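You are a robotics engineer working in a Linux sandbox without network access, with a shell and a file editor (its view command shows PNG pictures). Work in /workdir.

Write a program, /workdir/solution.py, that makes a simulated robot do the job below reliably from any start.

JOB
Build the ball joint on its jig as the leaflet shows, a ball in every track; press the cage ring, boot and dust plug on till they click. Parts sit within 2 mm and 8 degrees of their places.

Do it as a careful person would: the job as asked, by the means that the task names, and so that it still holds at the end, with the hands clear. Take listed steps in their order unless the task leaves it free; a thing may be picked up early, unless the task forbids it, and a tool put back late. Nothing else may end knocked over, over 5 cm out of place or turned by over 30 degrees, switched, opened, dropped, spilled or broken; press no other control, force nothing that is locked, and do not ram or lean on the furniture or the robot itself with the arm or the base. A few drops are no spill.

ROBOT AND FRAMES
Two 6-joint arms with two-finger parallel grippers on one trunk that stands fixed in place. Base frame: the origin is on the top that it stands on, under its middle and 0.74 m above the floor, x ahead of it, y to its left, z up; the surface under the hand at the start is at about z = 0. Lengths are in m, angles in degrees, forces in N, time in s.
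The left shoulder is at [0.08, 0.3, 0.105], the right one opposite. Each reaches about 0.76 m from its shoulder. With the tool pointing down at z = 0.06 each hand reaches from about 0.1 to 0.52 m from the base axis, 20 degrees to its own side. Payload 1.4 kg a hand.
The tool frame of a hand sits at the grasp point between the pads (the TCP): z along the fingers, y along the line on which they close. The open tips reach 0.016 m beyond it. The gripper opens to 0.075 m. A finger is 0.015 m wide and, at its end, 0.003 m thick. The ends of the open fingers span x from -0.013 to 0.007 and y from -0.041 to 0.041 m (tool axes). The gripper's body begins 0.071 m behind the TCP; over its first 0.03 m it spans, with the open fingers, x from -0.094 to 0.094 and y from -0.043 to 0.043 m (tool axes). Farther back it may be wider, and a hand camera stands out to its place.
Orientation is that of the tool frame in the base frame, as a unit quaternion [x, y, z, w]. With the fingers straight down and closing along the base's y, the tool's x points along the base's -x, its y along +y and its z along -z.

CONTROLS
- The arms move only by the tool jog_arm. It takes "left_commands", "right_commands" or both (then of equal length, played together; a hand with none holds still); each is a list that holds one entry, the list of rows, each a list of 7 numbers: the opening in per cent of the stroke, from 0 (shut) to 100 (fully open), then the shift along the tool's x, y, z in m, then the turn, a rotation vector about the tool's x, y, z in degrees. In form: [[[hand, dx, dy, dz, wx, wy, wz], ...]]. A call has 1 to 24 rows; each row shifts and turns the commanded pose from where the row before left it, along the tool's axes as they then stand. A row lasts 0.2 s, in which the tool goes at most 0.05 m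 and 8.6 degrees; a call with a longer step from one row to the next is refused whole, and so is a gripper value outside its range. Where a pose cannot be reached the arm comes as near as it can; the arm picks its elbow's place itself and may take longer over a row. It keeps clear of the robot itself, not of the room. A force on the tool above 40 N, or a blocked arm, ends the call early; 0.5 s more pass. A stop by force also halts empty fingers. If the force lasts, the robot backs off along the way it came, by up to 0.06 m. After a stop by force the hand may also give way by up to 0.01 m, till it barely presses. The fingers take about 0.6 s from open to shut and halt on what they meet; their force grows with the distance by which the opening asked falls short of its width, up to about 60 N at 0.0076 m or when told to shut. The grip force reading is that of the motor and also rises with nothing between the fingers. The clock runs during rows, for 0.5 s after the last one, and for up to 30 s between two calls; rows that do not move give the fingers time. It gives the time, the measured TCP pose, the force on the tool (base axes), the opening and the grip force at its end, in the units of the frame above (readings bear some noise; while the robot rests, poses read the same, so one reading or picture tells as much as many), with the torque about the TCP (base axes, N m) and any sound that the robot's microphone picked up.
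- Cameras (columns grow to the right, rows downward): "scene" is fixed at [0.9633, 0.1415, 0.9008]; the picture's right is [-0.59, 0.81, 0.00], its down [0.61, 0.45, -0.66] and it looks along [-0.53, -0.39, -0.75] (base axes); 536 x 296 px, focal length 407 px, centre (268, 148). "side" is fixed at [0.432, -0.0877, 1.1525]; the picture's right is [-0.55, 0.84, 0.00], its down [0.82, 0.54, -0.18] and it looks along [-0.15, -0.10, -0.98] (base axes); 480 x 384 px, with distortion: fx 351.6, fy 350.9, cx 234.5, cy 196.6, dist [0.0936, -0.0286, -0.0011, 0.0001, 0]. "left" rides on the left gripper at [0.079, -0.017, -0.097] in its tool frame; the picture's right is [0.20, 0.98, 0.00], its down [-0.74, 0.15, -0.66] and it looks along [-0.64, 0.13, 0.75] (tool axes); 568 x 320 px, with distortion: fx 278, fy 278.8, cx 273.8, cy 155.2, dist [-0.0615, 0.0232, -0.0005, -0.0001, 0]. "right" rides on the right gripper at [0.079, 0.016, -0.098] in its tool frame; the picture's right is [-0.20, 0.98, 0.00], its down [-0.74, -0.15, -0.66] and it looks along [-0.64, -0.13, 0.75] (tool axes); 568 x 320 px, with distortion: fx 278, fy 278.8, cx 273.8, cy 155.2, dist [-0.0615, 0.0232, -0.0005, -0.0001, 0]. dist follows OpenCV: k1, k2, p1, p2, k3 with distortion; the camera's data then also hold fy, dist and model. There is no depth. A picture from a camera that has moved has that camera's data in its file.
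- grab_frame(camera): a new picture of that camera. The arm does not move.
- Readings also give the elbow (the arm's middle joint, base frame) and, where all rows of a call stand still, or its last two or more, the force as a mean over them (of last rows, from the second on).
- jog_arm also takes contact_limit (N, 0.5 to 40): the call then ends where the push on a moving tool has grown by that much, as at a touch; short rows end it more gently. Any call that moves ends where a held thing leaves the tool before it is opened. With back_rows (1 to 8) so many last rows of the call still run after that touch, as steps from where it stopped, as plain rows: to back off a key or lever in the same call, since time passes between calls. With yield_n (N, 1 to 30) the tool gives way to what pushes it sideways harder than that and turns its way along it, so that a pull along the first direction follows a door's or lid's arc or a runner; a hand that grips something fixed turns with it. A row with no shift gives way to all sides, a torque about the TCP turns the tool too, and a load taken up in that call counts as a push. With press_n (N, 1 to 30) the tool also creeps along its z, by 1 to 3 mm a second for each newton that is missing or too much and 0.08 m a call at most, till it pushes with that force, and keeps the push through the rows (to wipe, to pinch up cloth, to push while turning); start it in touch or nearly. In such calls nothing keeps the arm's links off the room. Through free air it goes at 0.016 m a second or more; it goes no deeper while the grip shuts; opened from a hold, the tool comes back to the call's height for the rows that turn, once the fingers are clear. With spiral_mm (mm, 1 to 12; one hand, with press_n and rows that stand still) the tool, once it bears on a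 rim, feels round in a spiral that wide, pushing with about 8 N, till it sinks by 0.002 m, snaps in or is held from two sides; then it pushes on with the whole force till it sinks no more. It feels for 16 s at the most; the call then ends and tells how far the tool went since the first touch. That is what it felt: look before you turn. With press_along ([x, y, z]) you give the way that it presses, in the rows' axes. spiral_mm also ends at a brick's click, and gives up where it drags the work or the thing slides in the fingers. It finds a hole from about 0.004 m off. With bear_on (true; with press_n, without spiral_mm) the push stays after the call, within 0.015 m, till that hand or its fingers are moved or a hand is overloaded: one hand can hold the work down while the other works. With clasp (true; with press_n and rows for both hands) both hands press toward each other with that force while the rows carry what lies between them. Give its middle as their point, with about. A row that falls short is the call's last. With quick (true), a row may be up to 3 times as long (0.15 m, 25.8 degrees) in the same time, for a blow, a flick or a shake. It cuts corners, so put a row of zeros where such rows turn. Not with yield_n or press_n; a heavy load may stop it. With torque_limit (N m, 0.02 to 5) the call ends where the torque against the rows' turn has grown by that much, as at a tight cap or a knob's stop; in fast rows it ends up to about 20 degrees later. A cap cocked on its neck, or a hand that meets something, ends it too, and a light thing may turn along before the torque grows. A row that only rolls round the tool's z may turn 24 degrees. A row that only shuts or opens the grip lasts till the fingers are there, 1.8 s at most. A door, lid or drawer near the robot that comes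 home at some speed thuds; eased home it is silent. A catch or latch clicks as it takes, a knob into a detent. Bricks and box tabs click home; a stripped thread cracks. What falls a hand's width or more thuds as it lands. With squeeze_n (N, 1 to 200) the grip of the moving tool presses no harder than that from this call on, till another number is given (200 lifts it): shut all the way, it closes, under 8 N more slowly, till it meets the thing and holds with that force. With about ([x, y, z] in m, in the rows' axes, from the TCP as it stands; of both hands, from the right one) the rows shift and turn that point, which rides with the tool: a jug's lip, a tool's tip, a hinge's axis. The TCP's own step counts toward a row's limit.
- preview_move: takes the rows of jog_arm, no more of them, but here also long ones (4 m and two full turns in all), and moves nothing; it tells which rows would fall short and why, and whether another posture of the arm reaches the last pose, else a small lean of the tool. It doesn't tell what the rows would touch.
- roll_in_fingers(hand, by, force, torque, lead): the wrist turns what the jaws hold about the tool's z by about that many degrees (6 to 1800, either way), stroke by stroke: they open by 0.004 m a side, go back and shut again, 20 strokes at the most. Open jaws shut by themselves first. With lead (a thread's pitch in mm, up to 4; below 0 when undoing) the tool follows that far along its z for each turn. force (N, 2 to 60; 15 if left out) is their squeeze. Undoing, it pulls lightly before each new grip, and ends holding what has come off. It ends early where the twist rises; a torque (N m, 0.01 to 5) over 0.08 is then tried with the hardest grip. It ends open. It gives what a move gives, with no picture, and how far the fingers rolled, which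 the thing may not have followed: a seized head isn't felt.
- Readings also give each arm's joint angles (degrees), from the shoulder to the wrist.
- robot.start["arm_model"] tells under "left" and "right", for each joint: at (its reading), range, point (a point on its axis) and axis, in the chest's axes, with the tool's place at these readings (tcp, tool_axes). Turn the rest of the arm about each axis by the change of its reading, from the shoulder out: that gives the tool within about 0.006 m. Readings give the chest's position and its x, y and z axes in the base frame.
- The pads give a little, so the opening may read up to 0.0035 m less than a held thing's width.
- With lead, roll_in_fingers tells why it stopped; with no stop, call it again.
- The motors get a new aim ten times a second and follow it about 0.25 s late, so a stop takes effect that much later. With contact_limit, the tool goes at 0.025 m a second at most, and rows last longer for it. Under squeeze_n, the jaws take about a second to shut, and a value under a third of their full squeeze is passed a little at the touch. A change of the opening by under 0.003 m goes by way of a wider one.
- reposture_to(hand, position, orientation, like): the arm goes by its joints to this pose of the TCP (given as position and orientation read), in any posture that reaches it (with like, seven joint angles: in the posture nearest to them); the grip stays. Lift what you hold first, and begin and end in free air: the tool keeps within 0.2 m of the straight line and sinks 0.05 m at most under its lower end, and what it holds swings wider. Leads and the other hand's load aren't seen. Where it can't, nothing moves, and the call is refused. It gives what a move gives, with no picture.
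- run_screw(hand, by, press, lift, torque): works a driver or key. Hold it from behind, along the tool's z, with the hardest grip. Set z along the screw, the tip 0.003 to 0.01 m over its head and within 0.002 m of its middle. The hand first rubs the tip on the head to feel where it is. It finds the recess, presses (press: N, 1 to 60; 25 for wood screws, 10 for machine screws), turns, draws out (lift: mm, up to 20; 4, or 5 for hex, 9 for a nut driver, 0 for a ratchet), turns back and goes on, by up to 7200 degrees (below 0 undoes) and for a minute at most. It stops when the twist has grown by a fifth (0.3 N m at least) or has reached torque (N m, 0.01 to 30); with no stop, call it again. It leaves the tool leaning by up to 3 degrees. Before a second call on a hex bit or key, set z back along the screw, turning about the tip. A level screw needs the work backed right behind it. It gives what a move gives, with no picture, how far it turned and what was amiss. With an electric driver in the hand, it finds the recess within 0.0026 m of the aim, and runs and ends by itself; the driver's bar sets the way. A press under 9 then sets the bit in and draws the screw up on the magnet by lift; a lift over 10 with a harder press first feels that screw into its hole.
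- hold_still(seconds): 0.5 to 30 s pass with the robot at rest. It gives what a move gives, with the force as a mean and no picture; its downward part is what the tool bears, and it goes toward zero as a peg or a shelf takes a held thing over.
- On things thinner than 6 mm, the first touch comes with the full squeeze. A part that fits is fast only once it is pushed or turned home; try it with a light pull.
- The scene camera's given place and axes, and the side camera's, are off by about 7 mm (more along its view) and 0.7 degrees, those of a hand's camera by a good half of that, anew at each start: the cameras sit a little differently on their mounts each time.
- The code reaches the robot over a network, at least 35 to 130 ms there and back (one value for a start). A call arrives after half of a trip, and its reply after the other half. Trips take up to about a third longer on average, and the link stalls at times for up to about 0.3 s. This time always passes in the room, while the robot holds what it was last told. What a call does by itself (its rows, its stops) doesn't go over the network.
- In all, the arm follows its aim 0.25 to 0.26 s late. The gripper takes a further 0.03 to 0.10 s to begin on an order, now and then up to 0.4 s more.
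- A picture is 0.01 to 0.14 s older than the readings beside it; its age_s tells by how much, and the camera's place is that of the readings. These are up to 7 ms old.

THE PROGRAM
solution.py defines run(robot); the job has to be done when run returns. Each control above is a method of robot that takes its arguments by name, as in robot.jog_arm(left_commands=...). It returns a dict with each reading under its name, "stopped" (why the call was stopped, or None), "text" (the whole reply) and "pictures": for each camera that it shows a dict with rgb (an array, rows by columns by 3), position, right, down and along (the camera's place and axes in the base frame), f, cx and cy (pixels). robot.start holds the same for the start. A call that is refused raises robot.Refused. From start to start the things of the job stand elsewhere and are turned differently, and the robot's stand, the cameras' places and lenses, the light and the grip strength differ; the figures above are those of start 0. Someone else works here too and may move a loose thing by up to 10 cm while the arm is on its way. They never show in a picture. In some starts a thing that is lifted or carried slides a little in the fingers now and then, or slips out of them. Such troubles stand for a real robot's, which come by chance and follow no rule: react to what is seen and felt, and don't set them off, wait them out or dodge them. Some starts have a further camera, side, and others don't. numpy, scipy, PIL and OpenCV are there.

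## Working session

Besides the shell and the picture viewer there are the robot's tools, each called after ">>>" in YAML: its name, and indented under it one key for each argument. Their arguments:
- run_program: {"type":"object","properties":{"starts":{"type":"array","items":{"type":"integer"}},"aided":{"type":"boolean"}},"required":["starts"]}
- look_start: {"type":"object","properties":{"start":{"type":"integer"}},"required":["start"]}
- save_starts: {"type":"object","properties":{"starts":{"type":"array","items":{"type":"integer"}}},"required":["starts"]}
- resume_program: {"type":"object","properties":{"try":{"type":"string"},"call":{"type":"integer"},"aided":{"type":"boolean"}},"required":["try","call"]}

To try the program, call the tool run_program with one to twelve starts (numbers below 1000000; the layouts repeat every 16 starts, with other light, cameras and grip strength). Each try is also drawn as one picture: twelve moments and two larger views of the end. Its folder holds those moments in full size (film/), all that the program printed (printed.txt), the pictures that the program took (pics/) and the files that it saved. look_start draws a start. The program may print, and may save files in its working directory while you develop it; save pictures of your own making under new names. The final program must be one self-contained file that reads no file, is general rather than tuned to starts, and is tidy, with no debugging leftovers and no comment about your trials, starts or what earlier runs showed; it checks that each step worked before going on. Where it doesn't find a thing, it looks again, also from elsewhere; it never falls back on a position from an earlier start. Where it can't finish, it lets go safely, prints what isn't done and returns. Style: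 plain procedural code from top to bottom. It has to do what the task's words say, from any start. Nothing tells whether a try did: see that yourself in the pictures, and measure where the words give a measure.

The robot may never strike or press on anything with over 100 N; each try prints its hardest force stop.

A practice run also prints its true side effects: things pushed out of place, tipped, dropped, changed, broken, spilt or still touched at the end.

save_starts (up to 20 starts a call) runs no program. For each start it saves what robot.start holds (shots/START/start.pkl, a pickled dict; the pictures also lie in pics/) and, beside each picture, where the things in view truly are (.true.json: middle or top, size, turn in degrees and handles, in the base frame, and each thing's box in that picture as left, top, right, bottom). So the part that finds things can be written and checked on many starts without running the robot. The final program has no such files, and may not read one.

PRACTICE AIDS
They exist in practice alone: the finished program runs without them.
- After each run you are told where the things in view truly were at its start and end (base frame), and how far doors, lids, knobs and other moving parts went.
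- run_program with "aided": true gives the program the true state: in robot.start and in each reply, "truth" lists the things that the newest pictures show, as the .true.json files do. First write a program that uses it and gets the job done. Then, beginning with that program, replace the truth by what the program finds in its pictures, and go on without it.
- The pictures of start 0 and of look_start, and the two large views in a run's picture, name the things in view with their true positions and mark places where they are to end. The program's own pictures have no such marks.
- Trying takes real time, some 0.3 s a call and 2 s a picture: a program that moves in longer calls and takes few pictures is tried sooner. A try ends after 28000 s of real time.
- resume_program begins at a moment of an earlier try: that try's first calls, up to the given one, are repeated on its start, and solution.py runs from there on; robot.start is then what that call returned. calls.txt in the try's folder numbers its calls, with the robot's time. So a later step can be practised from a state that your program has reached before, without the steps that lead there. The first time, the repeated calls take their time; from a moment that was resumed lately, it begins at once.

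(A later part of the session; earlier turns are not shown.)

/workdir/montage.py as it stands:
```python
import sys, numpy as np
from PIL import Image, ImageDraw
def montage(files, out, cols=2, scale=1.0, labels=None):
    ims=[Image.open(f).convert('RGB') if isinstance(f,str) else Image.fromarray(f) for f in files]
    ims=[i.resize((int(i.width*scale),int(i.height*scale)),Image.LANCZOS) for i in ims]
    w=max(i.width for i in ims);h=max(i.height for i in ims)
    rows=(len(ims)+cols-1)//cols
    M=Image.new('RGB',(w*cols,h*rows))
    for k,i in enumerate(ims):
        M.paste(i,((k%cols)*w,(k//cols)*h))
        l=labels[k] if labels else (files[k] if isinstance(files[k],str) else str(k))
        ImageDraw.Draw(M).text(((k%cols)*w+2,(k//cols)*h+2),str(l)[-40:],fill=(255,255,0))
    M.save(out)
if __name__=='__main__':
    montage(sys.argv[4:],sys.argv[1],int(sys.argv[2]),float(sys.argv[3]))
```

View /workdir/tmp/m1.png

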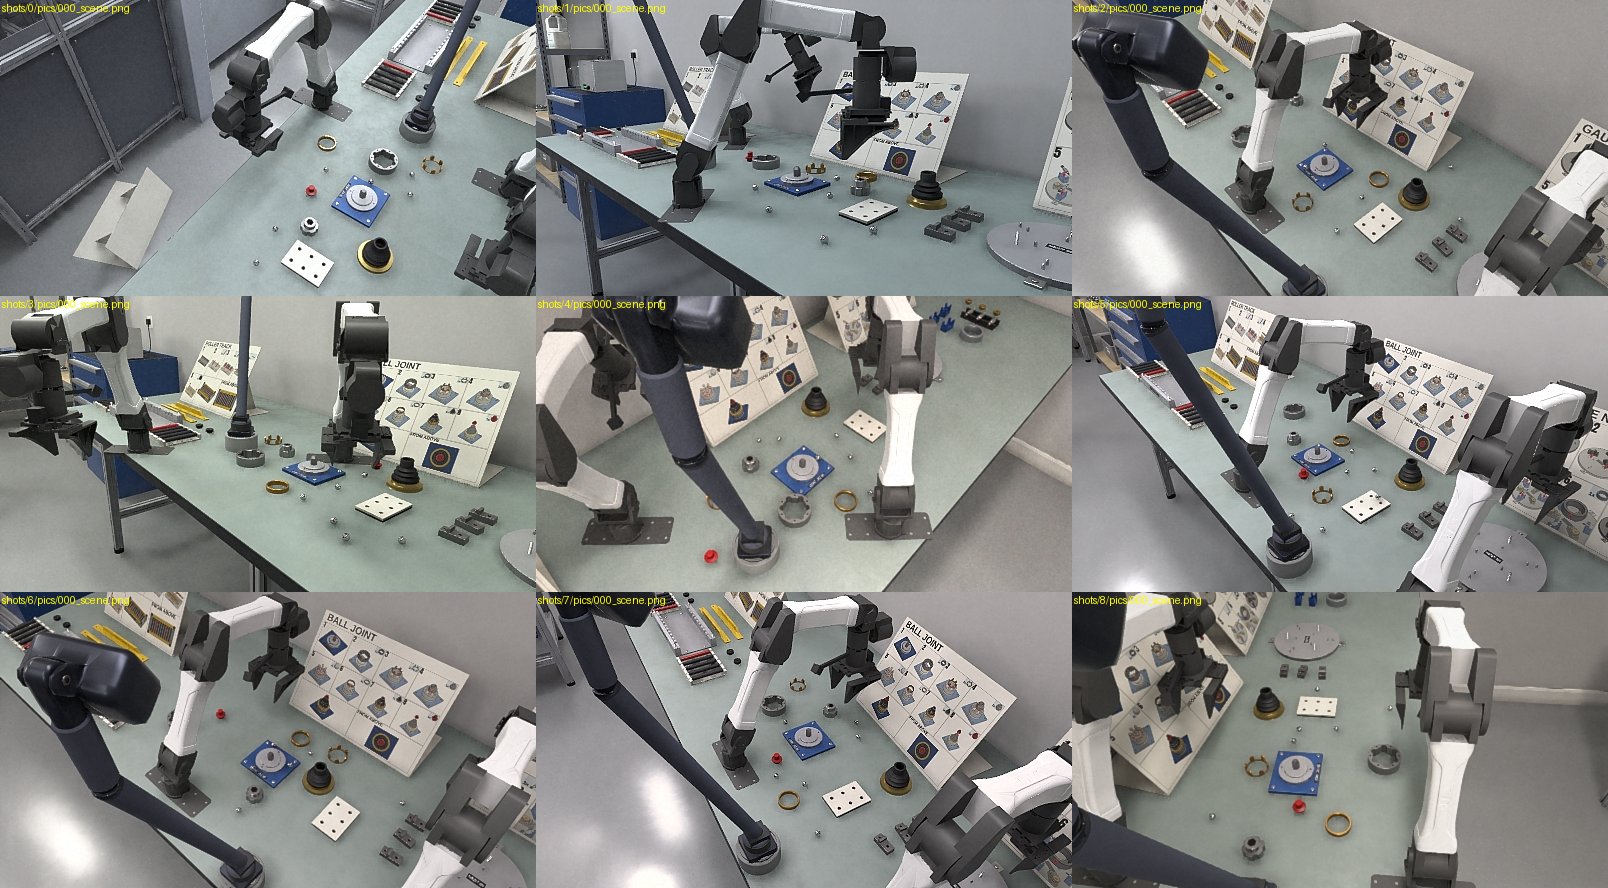

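View /workdir/tmp/m2.png

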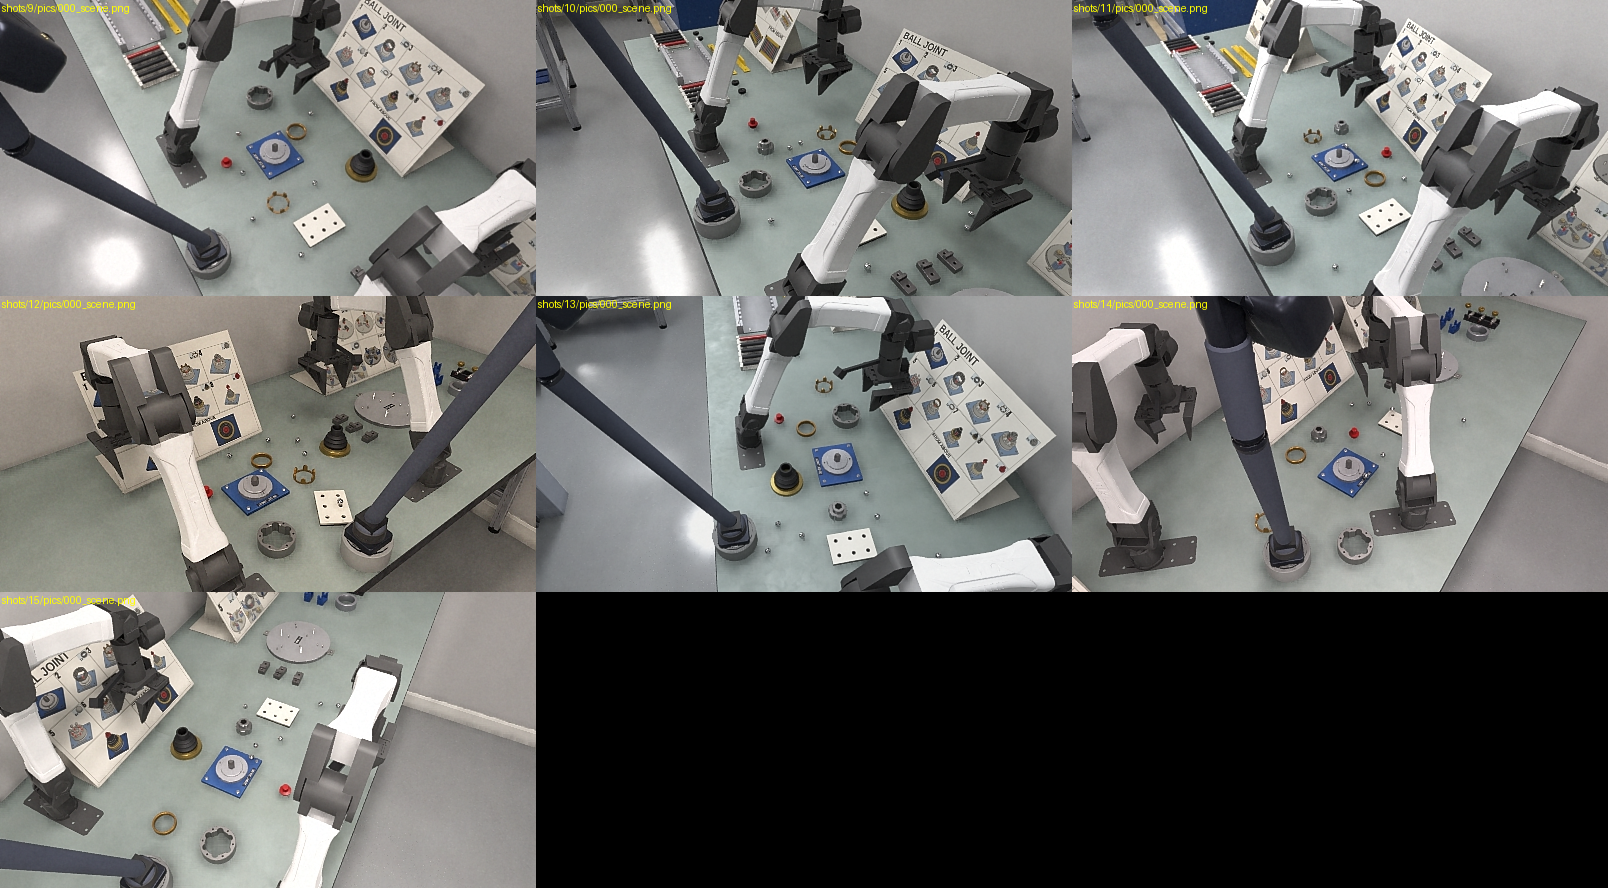

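```bash
cd /workdir; python3 montage.py tmp/m1.png 4 0.9 shots/{0,1,2,3,4,5,6,7,8,9,10,11,12,13,14,15}/pics/000_side.png
python3 - <<'E'
import pickle,json
for i in range(16):
    T={}
    for c in ['scene','side','left','right']:
        for t in json.load(open(f'shots/{i}/pics/000_{c}.true.json'))['things']:
            T[(t['name'],tuple(t['centre']))]=t
    print('---',i)
    print('; '.join(f"{k[0]} {t['centre'][0]:.3f},{t['centre'][1]:.3f} z{t['centre'][2]} y{t['yaw']:.0f}" + (f" tilt{t['tilt']}" if t['tilt'] and 'ball' not in k[0] else '') for k,t in sorted(T.items()) if 'jaw' not in k[0]))
E
```

```text
--- 0
ball cage 0.103,0.092 z0.009 y113; ball holder 0.565,-0.037 z0.005 y0; cage ring 0.207,-0.194 z0.006 y121; dust plug 0.386,-0.139 z0.015 y-134; inner race 0.482,-0.084 z0.017 y26; outer race 0.179,-0.026 z0.013 y-32; rubber boot 0.454,0.085 z0.035 y-126; steel ball 0.535,-0.151 z0.008 y123; steel ball 0.637,-0.135 z0.008 y61
--- 1
ball cage 0.339,-0.053 z0.009 y-164; ball holder 0.444,-0.355 z0.005 y-45; cage ring 0.469,-0.124 z0.006 y-161; dust plug 0.142,0.058 z0.015 y128; inner race 0.441,-0.232 z0.017 y-17; outer race 0.197,-0.002 z0.013 y140; rubber boot 0.578,-0.293 z0.035 y130; steel ball 0.194,-0.212 z0.008 y-97; steel ball 0.241,-0.352 z0.008 y172; steel ball 0.350,-0.487 z0.008 y-80; steel ball 0.369,-0.268 z0.008 y-80; steel ball 0.393,-0.138 z0.008 y104; steel ball 0.440,-0.448 z0.008 y44
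--- 2
ball cage 0.160,0.213 z0.009 y-130; cage ring 0.369,0.136 z0.006 y-82; dust plug 0.136,0.403 z0.015 y-168; inner race 0.411,0.570 z0.017 y141; leaflet 0.569,0.285 z0.133 y-85; leaflet 0.617,-0.400 z0.133 y-90; outer race 0.179,0.531 z0.013 y73; rubber boot 0.393,0.028 z0.035 y-180; steel ball 0.167,0.084 z0.008 y-171; steel ball 0.238,0.299 z0.018 y31; steel ball 0.288,0.120 z0.008 y92; steel ball 0.344,0.342 z0.008 y113; steel ball 0.425,-0.100 z0.008 y-112; steel ball 0.556,0.029 z0.008 y111
--- 3
ball cage -0.064,0.092 z0.009 y-119; ball holder 0.355,0.373 z0.005 y45; cage ring 0.284,0.138 z0.006 y-86; dust plug 0.119,0.389 z0.015 y-60; inner race 0.051,0.144 z0.017 y-156; outer race 0.121,0.047 z0.013 y48; rubber boot 0.224,0.442 z0.035 y-84; steel ball 0.187,0.352 z0.008 y60; steel ball 0.269,0.280 z0.008 y63; steel ball 0.334,0.200 z0.008 y139; steel ball 0.433,0.264 z0.008 y171; steel ball 0.491,0.385 z0.008 y-134; steel ball 0.493,0.284 z0.008 y49
--- 4
ball cage 0.139,0.101 z0.009 y56; ball holder 0.373,-0.284 z0.005 y-45; cage ring 0.127,-0.207 z0.006 y52; dust plug -0.012,0.099 z0.015 y140; inner race 0.239,0.030 z0.017 y-27; outer race 0.098,-0.084 z0.013 y-90; rubber boot 0.457,-0.146 z0.035 y-43; steel ball 0.149,-0.269 z0.008 y-2; steel ball 0.252,-0.145 z0.018 y-10; steel ball 0.261,-0.231 z0.008 y9; steel ball 0.325,0.013 z0.008 y35; steel ball 0.329,-0.041 z0.008 y-176; steel ball 0.338,-0.200 z0.008 y-160
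--- 5
ball cage 0.188,0.124 z0.009 y29; cage ring 0.404,0.302 z0.006 y-19; dust plug 0.201,0.228 z0.015 y42; inner race 0.288,0.402 z0.017 y172; leaflet 0.612,0.180 z0.133 y-92; leaflet 0.617,-0.400 z0.133 y-90; outer race 0.397,0.558 z0.013 y-77; probe cradle 0.353,-0.552 z0.018 y-95; probe cradle 0.408,-0.552 z0.018 y-87; rubber boot 0.415,0.021 z0.035 y118; steel ball 0.109,0.022 z0.008 y80; steel ball 0.371,0.116 z0.008 y30; steel ball 0.387,0.231 z0.008 y133
--- 6
ball cage 0.429,0.049 z0.009 y180; cage ring 0.406,0.164 z0.006 y-88; dust plug 0.316,0.402 z0.015 y-179; inner race 0.176,0.129 z0.017 y-66; leaflet 0.590,0.073 z0.133 y-90; outer race 0.220,0.473 z0.013 y157; rubber boot 0.323,0.036 z0.035 y180; steel ball 0.118,0.128 z0.008 y133; steel ball 0.231,0.188 z0.018 y39; steel ball 0.306,0.120 z0.018 y99; steel ball 0.330,0.200 z0.018 y-14; steel ball 0.382,0.108 z0.008 y-16; steel ball 0.411,-0.165 z0.008 y-121
--- 7
ball cage 0.380,0.516 z0.009 y-9; cage ring 0.130,0.103 z0.006 y173; dust plug 0.165,0.242 z0.015 y-37; inner race 0.404,0.344 z0.017 y54; leaflet 0.596,0.145 z0.133 y-93; leaflet 0.617,-0.400 z0.133 y-90; outer race 0.258,0.452 z0.013 y-5; rubber boot 0.411,0.018 z0.035 y155; steel ball 0.138,0.190 z0.008 y-116; steel ball 0.146,-0.018 z0.008 y13; steel ball 0.191,0.128 z0.008 y-89; steel ball 0.257,0.369 z0.008 y18; steel ball 0.418,0.208 z0.008 y44; steel ball 0.449,0.264 z0.008 y-4
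--- 8
ball cage 0.339,0.080 z0.009 y68; ball holder 0.565,-0.037 z0.005 y0; cage ring 0.197,-0.128 z0.006 y165; dust plug 0.231,-0.039 z0.015 y-112; inner race 0.124,0.037 z0.017 y-96; leaflet 0.463,0.321 z0.133 y-9; outer race 0.383,-0.222 z0.013 y5; rubber boot 0.548,0.096 z0.035 y-135; steel ball 0.192,0.144 z0.008 y162; steel ball 0.430,0.007 z0.008 y80; steel ball 0.472,0.000 z0.008 y78; steel ball 0.483,-0.097 z0.008 y-9; steel ball 0.575,-0.237 z0.008 y51; steel ball 0.639,-0.027 z0.008 y162
--- 9
ball cage 0.211,0.038 z0.009 y168; cage ring 0.377,0.204 z0.006 y-33; dust plug 0.155,0.209 z0.015 y-74; inner race 0.165,0.448 z0.017 y-77; leaflet 0.629,0.141 z0.133 y-91; outer race 0.353,0.367 z0.013 y141; rubber boot 0.456,0.011 z0.035 y-78; steel ball 0.133,0.030 z0.008 y136; steel ball 0.178,0.160 z0.008 y72; steel ball 0.183,-0.106 z0.008 y89; steel ball 0.233,0.282 z0.008 y93; steel ball 0.322,0.036 z0.008 y42; steel ball 0.450,0.237 z0.008 y177
--- 10
ball cage 0.387,0.195 z0.009 y6; ball holder 0.263,-0.165 z0.005 y-90; cage ring 0.409,0.104 z0.006 y34; dust plug 0.211,0.331 z0.015 y68; inner race 0.199,0.203 z0.017 y-150; outer race 0.118,0.072 z0.013 y-47; rubber boot 0.415,-0.153 z0.035 y-1; steel ball 0.105,-0.055 z0.008 y-165; steel ball 0.228,-0.255 z0.008 y176; steel ball 0.260,0.175 z0.008 y93; steel ball 0.298,0.183 z0.008 y-136; steel ball 0.481,-0.268 z0.008 y83; steel ball 0.521,-0.240 z0.008 y-145
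--- 11
ball cage 0.279,0.314 z0.009 y109; cage ring 0.323,0.057 z0.006 y-65; dust plug 0.412,0.123 z0.015 y-125; inner race 0.372,0.298 z0.017 y114; leaflet 0.593,0.195 z0.133 y-101; outer race 0.158,0.056 z0.013 y74; rubber boot 0.492,-0.110 z0.035 y-136; steel ball 0.087,-0.124 z0.008 y-41; steel ball 0.139,0.191 z0.008 y7; steel ball 0.239,0.055 z0.008 y79; steel ball 0.317,0.132 z0.018 y-83; steel ball 0.330,0.205 z0.018 y-7; steel ball 0.387,0.014 z0.008 y151
--- 12
ball cage 0.253,-0.059 z0.009 y-137; cage ring 0.366,-0.010 z0.006 y-161; dust plug 0.339,0.171 z0.015 y-106; inner race 0.256,0.258 z0.017 y-108; leaflet 0.567,0.117 z0.133 y-88; outer race 0.128,0.127 z0.013 y28; rubber boot 0.294,-0.207 z0.035 y172; steel ball 0.124,-0.053 z0.018 y-145; steel ball 0.319,-0.119 z0.008 y149; steel ball 0.379,-0.146 z0.008 y155; steel ball 0.429,-0.079 z0.008 y-3; steel ball 0.434,0.046 z0.008 y67; steel ball 0.484,-0.216 z0.008 y-36
--- 13
ball cage 0.313,0.472 z0.009 y-137; cage ring 0.225,0.308 z0.006 y9; dust plug 0.154,0.354 z0.015 y-115; inner race 0.252,0.028 z0.017 y-123; leaflet 0.585,0.177 z0.133 y-80; outer race 0.348,0.329 z0.013 y178; rubber boot 0.142,0.140 z0.035 y-8; steel ball 0.070,-0.042 z0.008 y152; steel ball 0.103,0.022 z0.008 y-21; steel ball 0.154,-0.018 z0.008 y-43; steel ball 0.335,0.066 z0.008 y-74; steel ball 0.344,-0.002 z0.008 y-94; steel ball 0.451,-0.125 z0.008 y-31
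--- 14
ball cage 0.104,0.042 z0.009 y85; ball holder 0.373,-0.355 z0.005 y-45; cage ring 0.300,-0.044 z0.006 y-129; dust plug 0.351,-0.215 z0.015 y23; inner race 0.363,-0.116 z0.017 y-62; outer race 0.005,-0.149 z0.013 y153; rubber boot 0.174,-0.355 z0.035 y-20; steel ball 0.191,-0.214 z0.018 y13; steel ball 0.262,-0.277 z0.008 y-79; steel ball 0.358,-0.547 z0.008 y-139; steel ball 0.429,-0.347 z0.018 y22; steel ball 0.475,-0.286 z0.008 y-48; steel ball 0.481,-0.233 z0.008 y175
--- 15
ball cage 0.340,-0.249 z0.009 y-149; ball holder 0.565,-0.037 z0.005 y0; cage ring 0.132,0.053 z0.006 y-158; dust plug 0.334,-0.165 z0.015 y-166; inner race 0.469,0.022 z0.017 y168; leaflet 0.353,0.348 z0.133 y-2; outer race 0.138,-0.089 z0.013 y79; rubber boot 0.345,0.133 z0.035 y-161; steel ball 0.383,-0.047 z0.018 y-68; steel ball 0.429,-0.035 z0.008 y26; steel ball 0.479,-0.085 z0.008 y93; steel ball 0.543,0.058 z0.008 y-63; steel ball 0.649,-0.136 z0.008 y-124; steel ball 0.665,-0.185 z0.008 y-160
```

View /workdir/tmp/m1.png

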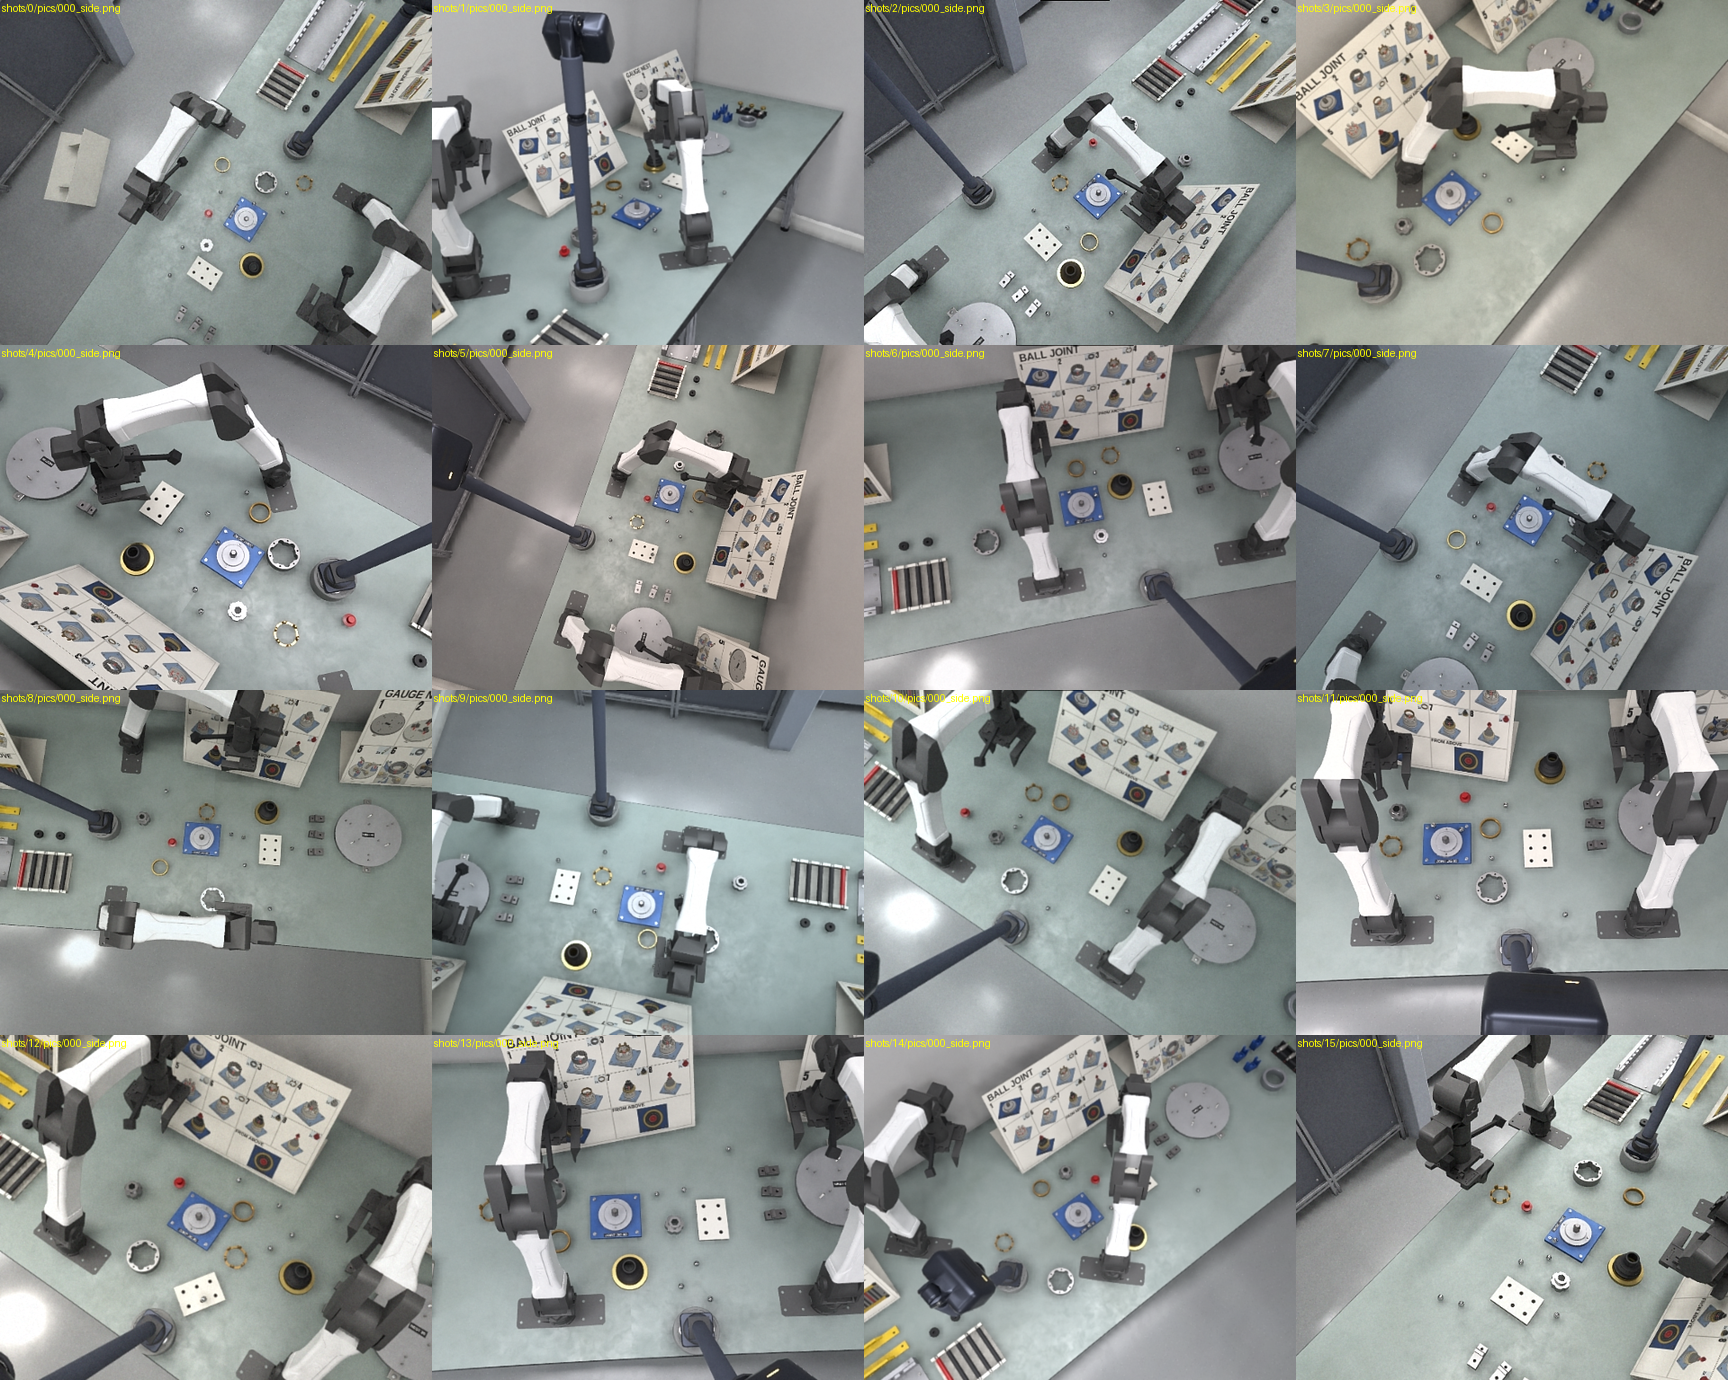

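```bash
cd /workdir; python3 -c "
import numpy, scipy, cv2, PIL, sys; print(sys.version, numpy.__version__, scipy.__version__, cv2.__version__, PIL.__version__)"; pip list 2>/dev/null | head -40; which gcc g++ cc; lscpu | head -20
python3 - <<'E'
import json
for t in json.load(open('/workdir/shots/6/pics/000_scene.true.json'))['things']: print(t)
import pickle,numpy as np
for i in [1,2,3]:
    s=pickle.load(open(f'/workdir/shots/{i}/start.pkl','rb'))
    print(s['arm_model']['left'])
E
```

```text
3.13.15 (main, Aug  5 2026, 12:25:43) [GCC 15.3.0] 2.3.5 1.16.1 4.12.0 12.3.0
{'name': 'outer race', 'centre': [0.22, 0.473, 0.013], 'size': [0.08, 0.08, 0.026], 'yaw': 157.0, 'tilt': 0, 'foot_top_z': [0.0, 0.026], 'box': [167, 117, 175, 136]}
{'name': 'ball cage', 'centre': [0.429, 0.049, 0.009], 'size': [0.056, 0.056, 0.018], 'yaw': 180.0, 'tilt': 0, 'foot_top_z': [0.0, 0.019], 'box': [328, 152, 348, 172]}
{'name': 'inner race', 'centre': [0.176, 0.129, 0.017], 'size': [0.044, 0.046, 0.034], 'yaw': -66.0, 'tilt': 0, 'foot_top_z': [0.0, 0.034], 'box': [246, 193, 264, 212]}
{'name': 'steel ball', 'centre': [0.306, 0.12, 0.018], 'size': [0.015, 0.015, 0.015], 'yaw': 99.0, 'tilt': 0, 'foot_top_z': [0.01, 0.025]}
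{'name': 'steel ball', 'centre': [0.231, 0.188, 0.018], 'size': [0.015, 0.015, 0.015], 'yaw': 39.0, 'tilt': 0, 'foot_top_z': [0.01, 0.025]}
{'name': 'steel ball', 'centre': [0.411, -0.165, 0.008], 'size': [0.015, 0.015, 0.015], 'yaw': -121.0, 'tilt': 0, 'foot_top_z': [0.0, 0.015]}
{'name': 'steel ball', 'centre': [0.118, 0.128, 0.008], 'size': [0.015, 0.015, 0.015], 'yaw': 133.0, 'tilt': 0, 'foot_top_z': [0.0, 0.015]}
{'name': 'steel ball', 'centre': [0.33, 0.2, 0.018], 'size': [0.015, 0.015, 0.015], 'yaw': -14.0, 'tilt': 0, 'foot_top_z': [0.01, 0.025]}
{'name': 'steel ball', 'centre': [0.382, 0.108, 0.008], 'size': [0.015, 0.015, 0.015], 'yaw': -16.0, 'tilt': 0, 'foot_top_z': [0.0, 0.015]}
{'name': 'cage ring', 'centre': [0.406, 0.164, 0.006], 'size': [0.056, 0.055, 0.012], 'yaw': -88.0, 'tilt': 0, 'foot_top_z': [0.0, 0.012], 'box': [291, 138, 311, 155]}
{'name': 'rubber boot', 'centre': [0.323, 0.036, 0.035], 'size': [0.088, 0.086, 0.069], 'yaw': 180.0, 'tilt': 0, 'foot_top_z': [0.0, 0.069], 'box': [302, 170, 335, 204]}
{'name': 'dust plug', 'centre': [0.316, 0.402, 0.015], 'size': [0.03, 0.03, 0.029], 'yaw': -179.0, 'tilt': 0, 'foot_top_z': [0.0, 0.029], 'box': [216, 117, 226, 127]}
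{'name': 'stepped jaw', 'centre': [0.383, -0.219, 0.012], 'size': [0.049, 0.022, 0.023], 'yaw': -87.0, 'tilt': 0, 'foot_top_z': [0.0, 0.023], 'box': [404, 221, 426, 241]}
{'name': 'stepped jaw', 'centre': [0.327, -0.219, 0.012], 'size': [0.049, 0.022, 0.023], 'yaw': -96.0, 'tilt': 0, 'foot_top_z': [0.0, 0.023], 'box': [393, 235, 417, 257]}
{'name': 'stepped jaw', 'centre': [0.267, -0.219, 0.012], 'size': [0.049, 0.022, 0.023], 'yaw': -86.0, 'tilt': 0, 'foot_top_z': [0.0, 0.023], 'box': [379, 253, 404, 275]}
{'name': 'leaflet', 'centre': [0.59, 0.073, 0.133], 'size': [0.42, 0.193, 0.265], 'yaw': -90.0, 'tilt': 0, 'foot_top_z': [0.0, 0.265], 'box': [289, 18, 470, 186]}
{'at': [0.68, -21.34, 0.0, 111.07, 61.08, 89.7, 0.74], 'range': [[-148.0, 173.0], [-88.0, 118.0], [0.0, 0.0], [2.0, 175.0], [-88.0, 88.0], [2.0, 178.0], [-118.0, 118.0]], 'point': [[0.06, 0.3, -0.0409], [0.08, 0.2997, 0.0], [0.08, 0.2997, 0.0], [-0.0161, 0.3009, 0.2459], [0.2286, 0.298, 0.3071], [0.2992, 0.2972, 0.2618], [0.2819, 0.2972, 0.2117]], 'axis': [[0.0, 0.0, -1.0], [0.0118, 0.9999, 0.0], [0.0, 0.0, 0.0], [0.0118, 0.9999, 0.0], [0.0118, 0.9999, 0.0], [0.8729, -0.0103, 0.4878], [-0.4877, 0.011, 0.8729]], 'slides': [False, False, False, False, False, False, False], 'tcp': [0.3074, 0.2956, 0.0759], 'tool_axes': [[-0.873, -0.0026, -0.4877], [0.0032, 0.9999, -0.0109], [0.4877, -0.011, -0.8729]]}
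{'at': [0.55, 25.08, 0.0, 76.2, 79.58, 89.42, 0.66], 'range': [[-148.0, 173.0], [-88.0, 118.0], [0.0, 0.0], [2.0, 175.0], [-88.0, 88.0], [2.0, 178.0], [-118.0, 118.0]], 'point': [[0.06, 0.3, -0.0409], [0.08, 0.2998, 0.0], [0.08, 0.2998, 0.0], [0.1919, 0.2987, 0.2391], [0.4439, 0.2963, 0.2501], [0.4823, 0.2959, 0.1755], [0.4423, 0.296, 0.1408]], 'axis': [[0.0, 0.0, -1.0], [0.0096, 1.0, 0.0], [0.0, 0.0, 0.0], [0.0096, 1.0, 0.0], [0.0096, 1.0, 0.0], [0.9998, -0.0096, -0.0149], [0.015, 0.0099, 0.9998]], 'slides': [False, False, False, False, False, False, False], 'tcp': [0.3963, 0.2946, 0.0105], 'tool_axes': [[-0.9999, -0.0018, 0.015], [-0.002, 1.0, -0.0099], [-0.015, -0.0099, -0.9998]]}
{'at': [0.45, 25.35, 0.0, 73.02, 81.68, 89.31, 0.71], 'range': [[-148.0, 173.0], [-88.0, 118.0], [0.0, 0.0], [2.0, 175.0], [-88.0, 88.0], [2.0, 178.0], [-118.0, 118.0]], 'point': [[0.06, 0.3, -0.0409], [0.08, 0.2998, 0.0], [0.08, 0.2998, 0.0], [0.193, 0.2989, 0.2386], [0.4441, 0.2969, 0.2623], [0.4836, 0.2966, 0.1883], [0.444, 0.2965, 0.153]], 'axis': [[0.0, 0.0, -1.0], [0.0079, 1.0, 0.0], [0.0, 0.0, 0.0], [0.0079, 1.0, 0.0], [0.0079, 1.0, 0.0], [1.0, -0.0079, -0.0009], [0.001, 0.012, 0.9999]], 'slides': [False, False, False, False, False, False, False], 'tcp': [0.3999, 0.2948, 0.0221], 'tool_axes': [[-1.0, -0.0045, 0.0011], [-0.0045, 0.9999, -0.012], [-0.001, -0.012, -0.9999]]}which: no gcc in (/usr/local/sbin:/usr/local/bin:/usr/sbin:/usr/bin:/sbin:/bin)
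which: no g++ in (/usr/local/sbin:/usr/local/bin:/usr/sbin:/usr/bin:/sbin:/bin)
which: no cc in (/usr/local/sbin:/usr/local/bin:/usr/sbin:/usr/bin:/sbin:/bin)
bash: lscpu: command not found
```

```bash
cd /workdir
cat > ex_lib.py <<'E'
import numpy as np, pickle, os, sys, time
from scipy.spatial.transform import Rotation as Rot

def pose_of(rep, hand):
    return np.array(rep[hand + '_position'], float), Rot.from_quat(rep[hand + '_orientation']).as_matrix()

def down(yaw_deg, pitch=0.0):
    """Tool down, camera looking along yaw; pitch>0 lifts the fingers forward."""
    return (Rot.from_euler('z', yaw_deg, degrees=True) * Rot.from_euler('y', 180 - pitch, degrees=True)).as_matrix()

def rows_between(p0, R0, p1, R1, grip, step=0.04, turn=7.5, nmin=1):
    rv = Rot.from_matrix(R0.T @ R1).as_rotvec()
    n = int(max(nmin, np.ceil(np.linalg.norm(p1 - p0) / step), np.ceil(np.degrees(np.linalg.norm(rv)) / turn)))
    rows = []
    for i in range(n):
        Ri = R0 @ Rot.from_rotvec(rv * i / n).as_matrix()
        rows.append([float(grip)] + [float(v) for v in Ri.T @ (p1 - p0) / n] + [float(v) for v in np.degrees(rv / n)])
    return rows

class Arm:
    def __init__(s, robot, hand):
        s.robot, s.hand = robot, hand
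        s.rep = robot.start
        s.p, s.R = pose_of(robot.start, hand)
        s.grip = 100
    def go(s, p, R=None, grip=None, step=0.04, extra=0, **kw):
        p = np.array(p, float)
        R = s.R if R is None else R
        if grip is not None: s.grip = grip
        rows = rows_between(s.p, s.R, p, R, s.grip, step) + [[float(s.grip), 0, 0, 0, 0, 0, 0]] * extra
        for i in range(0, len(rows), 24):
            s.rep = s.robot.jog_arm(**{s.hand + '_commands': [rows[i:i + 24]]}, **kw)
            if s.rep['stopped']:
                print('stopped', s.rep['stopped']); break
        s.p, s.R = p, R
        pm, Rm = pose_of(s.rep, s.hand)
        print(f"t={s.rep['clock']:.1f} cmd {np.round(p,4)} err {np.round((pm-p)*1000,1)} rot {np.round(np.degrees(Rot.from_matrix(Rm@R.T).as_rotvec()),2)} F {s.rep[s.hand+'_ft_force']} j {s.rep[s.hand+'_joint angles']} op {s.rep[s.hand+'_opening']} pics {list(s.rep.get('pictures',{}))}")
        return s.rep
E
cat ex_lib.py > solution.py; cat >> solution.py <<'E'

def run(robot):
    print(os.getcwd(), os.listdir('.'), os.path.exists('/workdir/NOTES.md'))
    a = Arm(robot, 'left')
    r = a.go([0.36, 0.29, 0.25], down(0, 10))
    print(r['text']); print(r.keys())
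    for y in (0.19, 0.07, -0.05):
        for (x, z, pit) in ((0.47, 0.30, 10), (0.43, 0.21, 10)):
            a.go([x, y, z], down(0, pit))
            r = robot.grab_frame(camera='left')
    print(r['text']); print(r.keys())
E
```

```text
(no output)
```

>>> run_program:
  starts: [6]
  aided: true

```text
start 6: the program ran to its end; ended at 9 s after 13 calls; force stops 0; side effects: none; picture: runs/003_start6/film.png
truly, at the start (base frame, m): outer race middle [0.22, 0.473, 0.013], turned 157.0 degrees; ball cage middle [0.429, 0.049, 0.009], turned 180.0 degrees; inner race middle [0.176, 0.129, 0.017], turned -66.0 degrees; steel ball middle [0.306, 0.12, 0.018], turned 99.0 degrees; steel ball middle [0.231, 0.188, 0.018], turned 39.0 degrees; steel ball middle [0.411, -0.165, 0.008], turned -121.0 degrees; steel ball middle [0.118, 0.128, 0.008], turned 133.0 degrees; steel ball middle [0.33, 0.2, 0.018], turned -14.0 degrees; steel ball middle [0.382, 0.108, 0.008], turned -16.0 degrees; cage ring middle [0.406, 0.164, 0.006], turned -88.0 degrees; rubber boot middle [0.323, 0.036, 0.035], turned 180.0 degrees; dust plug middle [0.316, 0.402, 0.015], turned -179.0 degrees; stepped jaw middle [0.383, -0.219, 0.012], turned -87.0 degrees; stepped jaw middle [0.327, -0.219, 0.012], turned -96.0 degrees; stepped jaw middle [0.267, -0.219, 0.012], turned -86.0 degrees; leaflet middle [0.59, 0.073, 0.133], turned -90.0 degrees
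truly, at the end (base frame, m): outer race middle [0.22, 0.473, 0.013], turned 157.0 degrees; ball cage middle [0.429, 0.049, 0.009], turned 180.0 degrees; inner race middle [0.176, 0.129, 0.017], turned -66.0 degrees; steel ball middle [0.306, 0.12, 0.018], turned 99.0 degrees; steel ball middle [0.231, 0.188, 0.018], turned 39.0 degrees; steel ball middle [0.411, -0.165, 0.008], turned -121.0 degrees; steel ball middle [0.118, 0.128, 0.008], turned 133.0 degrees; steel ball middle [0.33, 0.2, 0.018], turned -14.0 degrees; steel ball middle [0.382, 0.108, 0.008], turned -16.0 degrees; cage ring middle [0.406, 0.164, 0.006], turned -88.0 degrees; rubber boot middle [0.323, 0.036, 0.035], turned 180.0 degrees; dust plug middle [0.316, 0.402, 0.015], turned -179.0 degrees; stepped jaw middle [0.383, -0.219, 0.012], turned -87.0 degrees; stepped jaw middle [0.327, -0.219, 0.012], turned -96.0 degrees; ball holder middle [0.263, -0.065, 0.005], turned -90.0 degrees; stepped jaw middle [0.267, -0.219, 0.012], turned -86.0 degrees
0.5, -4.1] j [0.9, 16.9, 0.0, 70.4, 86.4, 89.4, 0.8] op 0.075 pics []
clock: 1.2
left_position: [0.381, 0.2927, 0.185]
left_orientation: [0.001, 0.999, -0.006, 0.054]
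left_ft_force: [-3.2, 0.5, -4.1]
left_torque: [-0.04, -0.21, -0.03]
left_opening: 0.075
left_finger_force: 0.0
left_joint angles: [0.9, 16.9, 0.0, 70.4, 86.4, 89.4, 0.8]
left_elbow: [0.157, 0.2982, 0.3581]
left hand out of reach, approached as far as the arm can: row 3 (row 3: joint 4 at its end (1 is at the shoulder); short by 0.026 m and 1.0 degrees)
right_position: [0.3984, -0.2943, 0.1204]
right_orientation: [0.001, 1.0, 0.006, -0.011]
right_ft_force: [-0.6, -0.3, -0.4]
right_torque: [0.0, 0.02, 0.03]
right_opening: 0.075
right_finger_force: 0.1
right_joint angles: [0.5, 26.1, 0.0, 73.6, 81.6, 89.3, 0.6]
right_elbow: [0.196, -0.299, 0.3422]
left joints allow a turn about the tool's z of: [120.0, -120.0]
chest position: [0.0001, -0.0001, 0.1051]
chest axes: [[1.0, 0.0, 0.0], [0.0, 1.0, 0.0], [0.0, 0.0, 1.0]]
dict_keys(['stopped', 'text', 'clock', 'left_position', 'left_orientation', 'left_ft_force', 'left_torque', 'left_opening', 'left_finger_force', 'left_joint angles', 'left_elbow', 'left hand out of reach, approached as far as the arm can', 'right_position', 'right_orientation', 'right_ft_force', 'right_torque', 'right_opening', 'right_finger_force', 'right_joint angles', 'right_elbow', "left joints allow a turn about the tool's z of", 'chest position', 'chest axes', 'truth', 'pictures'])
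t=2.0 cmd [0.47 0.19 0.3 ] err [ -85.6   98.7 -111. ] rot [-0.58  2.66  0.06] F [0.9, 1.6, -2.5] j [1.5, 16.9, 0.0, 69.5, 86.2, 89.6, 1.6] op 0.075 pics []
t=3.2 cmd [0.43 0.19 0.21] err [ -96.3   98.2 -106.4] rot [-0.68  4.5  -0.17] F [8.6, 0.4, 1.2] j [1.8, 5.0, 0.0, 103.5, 65.9, 89.5, 1.8] op 0.075 pics []
t=4.7 cmd [0.47 0.07 0.3 ] err [ -91.5  105.8 -114. ] rot [-1.36  2.32 -0.23] F [-9.1, 4.2, -8.0] j [19.5, 19.9, 0.0, 66.1, 86.2, 91.3, 19.3] op 0.075 pics []
t=6.0 cmd [0.43 0.07 0.21] err [-100.3  107.  -113.1] rot [-0.33  4.73 -0.14] F [7.7, -1.6, 1.9] j [22.2, 9.8, 0.0, 99.7, 65.5, 91.6, 22.1] op 0.075 pics []
t=7.5 cmd [ 0.47 -0.05  0.3 ] err [ -98.4  127.4 -129.3] rot [-2.05  1.62 -0.29] F [-9.4, 7.6, -7.8] j [33.2, 28.1, 0.0, 57.9, 85.8, 92.8, 32.8] op 0.075 pics []
t=8.8 cmd [ 0.43 -0.05  0.21] err [-107.1  131.3 -130.6] rot [-0.11  3.81 -0.01] F [7.7, -4.2, 2.8] j [37.1, 18.9, 0.0, 92.1, 64.0, 93.6, 36.9] op 0.075 pics []
taken
dict_keys(['stopped', 'text', 'taken', 'truth', 'pictures'])
```

```bash
cd /workdir; head -5 runs/003_start6/printed.txt | cut -c1-300; ls runs/003_start6 runs/003_start6/pics runs/003_start6/film; cat runs/003_start6/calls.txt | cut -c1-200 | head -5
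cat > kin0.py <<'E'
import pickle, numpy as np
from scipy.spatial.transform import Rotation as Rot
def fk_model(m,q):
    T=np.eye(4)
    for a,pt,q0,qq in zip(m['axis'],m['point'],m['at'],q):
        a=np.array(a)
        if not a.any(): continue
        a=a/np.linalg.norm(a)
        R=Rot.from_rotvec(a*np.radians(qq-q0)).as_matrix()
        A=np.eye(4);A[:3,:3]=R;A[:3,3]=np.array(pt)-R@np.array(pt)
        T=T@A
    E=np.eye(4);E[:3,:3]=np.array(m['tool_axes']).T;E[:3,3]=m['tcp']
    return T@E
def zero(m,q):
    T=np.eye(4);out=[]
    for a,pt,q0,qq in zip(m['axis'],m['point'],m['at'],q):
        a=np.array(a)
        if not a.any(): continue
        a=a/np.linalg.norm(a)
        out.append((np.round(T[:3,:3]@a,3),np.round(T[:3,:3]@pt+T[:3,3],4)))
        R=Rot.from_rotvec(a*np.radians(qq-q0)).as_matrix()
        A=np.eye(4);A[:3,:3]=R;A[:3,3]=np.array(pt)-R@np.array(pt)
        T=T@A
    return out
if __name__=='__main__':
  np.set_printoptions(suppress=True,precision=4)
  for i in [0,1,5]:
    s=pickle.load(open(f'shots/{i}/start.pkl','rb'))
    for h in ['left','right']:
        m=s['arm_model'][h]
        q=[0,0,0,90,90,90,0]
        print(i,h)
        for z in zero(m,q): print('  ',*z)
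        print(fk_model(m,q)[:3])
E
python3 kin0.py
```

```text
/workdir/runs/003_start6 ['.link', 'solution.py', 'printed.txt', 'pics'] True
t=1.2 cmd [0.36 0.29 0.25] err [ 21.    2.7 -65. ] rot [-0.67  3.81 -0.17] F [-3.2, 0.5, -4.1] j [0.9, 16.9, 0.0, 70.4, 86.4, 89.4, 0.8] op 0.075 pics []
clock: 1.2
left_position: [0.381, 0.2927, 0.185]
left_orientation: [0.001, 0.999, -0.006, 0.054]
runs/003_start6:
calls.txt
film
film.png
pics
printed.txt
solution.py

runs/003_start6/film:
00_0s.png
01_0s.png
02_0s.png
03_6s.png
04_6s.png
05_6s.png
06_6s.png
07_6s.png
08_6s.png
09_9s.png
10_9s.png
11_9s.png

runs/003_start6/pics:
000_left.json
000_left.png
000_right.json
000_right.png
000_scene.json
000_scene.png
000_side.json
000_side.png
003_left.json
003_left.png
005_left.json
005_left.png
007_left.json
007_left.png
010_left.json
010_left.png
012_left.json
012_left.png
014_left.json
014_left.png
1 1.2 s jog_arm
2 2.0 s jog_arm
3 2.0 s grab_frame
4 3.2 s jog_arm
5 3.3 s grab_frame
0 left
   [ 0.  0. -1.] [ 0.06    0.3    -0.0409]
   [-0.  1.  0.] [0.08 0.3  0.  ]
   [-0.  1.  0.] [0.0799 0.3    0.264 ]
   [-0.  1.  0.] [0.325  0.2999 0.324 ]
   [1. 0. 0.] [0.3644 0.3    0.2501]
   [-0. -0.  1.] [0.325  0.3    0.2147]
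[[-1.      0.      0.0002  0.2811]
 [-0.      1.0001  0.0001  0.3   ]
 [-0.0002  0.0001 -1.      0.0837]]
0 right
   [0. 0. 1.] [ 0.06   -0.3    -0.0409]
   [0. 1. 0.] [ 0.08 -0.3   0.  ]
   [0. 1. 0.] [ 0.08   -0.3     0.2641]
   [ 0.  1. -0.] [ 0.325 -0.3    0.324]
   [-1.  0.  0.] [ 0.3645 -0.3     0.25  ]
   [-0. -0. -1.] [ 0.325  -0.3     0.2148]
[[-1.     -0.0001 -0.0001  0.281 ]
 [-0.0001  1.     -0.     -0.3   ]
 [ 0.     -0.     -1.      0.0837]]
1 left
   [ 0.  0. -1.] [ 0.06    0.3    -0.0409]
   [-0.  1.  0.] [0.08   0.2999 0.    ]
   [-0.  1.  0.] [0.08  0.3   0.264]
   [-0.  1. -0.] [0.325  0.3    0.3241]
   [1. 0. 0.] [0.3645 0.3    0.2501]
   [-0.  0.  1.] [0.325  0.3    0.2148]
[[-1.      0.      0.0001  0.281 ]
 [-0.0001  1.     -0.      0.3   ]
 [-0.0001 -0.0001 -1.      0.0838]]
1 right
   [0. 0. 1.] [ 0.06   -0.3    -0.0409]
   [-0.  1.  0.] [ 0.08 -0.3   0.  ]
   [-0.  1. -0.] [ 0.08   -0.3     0.2641]
   [-0.  1. -0.] [ 0.325 -0.3    0.324]
   [-1. -0. -0.] [ 0.3645 -0.3     0.2501]
   [ 0. -0. -1.] [ 0.325  -0.3     0.2148]
[[-1.      0.      0.0002  0.281 ]
 [ 0.      1.     -0.     -0.3   ]
 [-0.0001  0.     -1.      0.0837]]
5 left
   [ 0.  0. -1.] [ 0.06    0.3    -0.0409]
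   [-0.  1.  0.] [0.08 0.3  0.  ]
   [-0.  1.  0.] [0.08  0.3   0.264]
   [-0.  1.  0.] [0.325  0.3    0.3241]
   [1. 0. 0.] [0.3645 0.3    0.2501]
   [-0.  0.  1.] [0.325  0.3    0.2148]
[[-1.      0.      0.0002  0.281 ]
 [-0.      1.     -0.      0.3001]
 [-0.0001 -0.     -1.      0.0838]]
5 right
   [0. 0. 1.] [ 0.06   -0.3    -0.0409]
   [-0.  1.  0.] [ 0.08 -0.3   0.  ]
   [-0.  1.  0.] [ 0.08  -0.3    0.264]
   [-0.  1. -0.] [ 0.325 -0.3    0.324]
   [-1. -0. -0.] [ 0.3645 -0.3     0.2501]
   [ 0.  0. -1.] [ 0.325  -0.3     0.2147]
[[-1.      0.      0.0002  0.281 ]
 [ 0.      1.      0.     -0.3   ]
 [-0.0002  0.0001 -1.      0.0837]]
```

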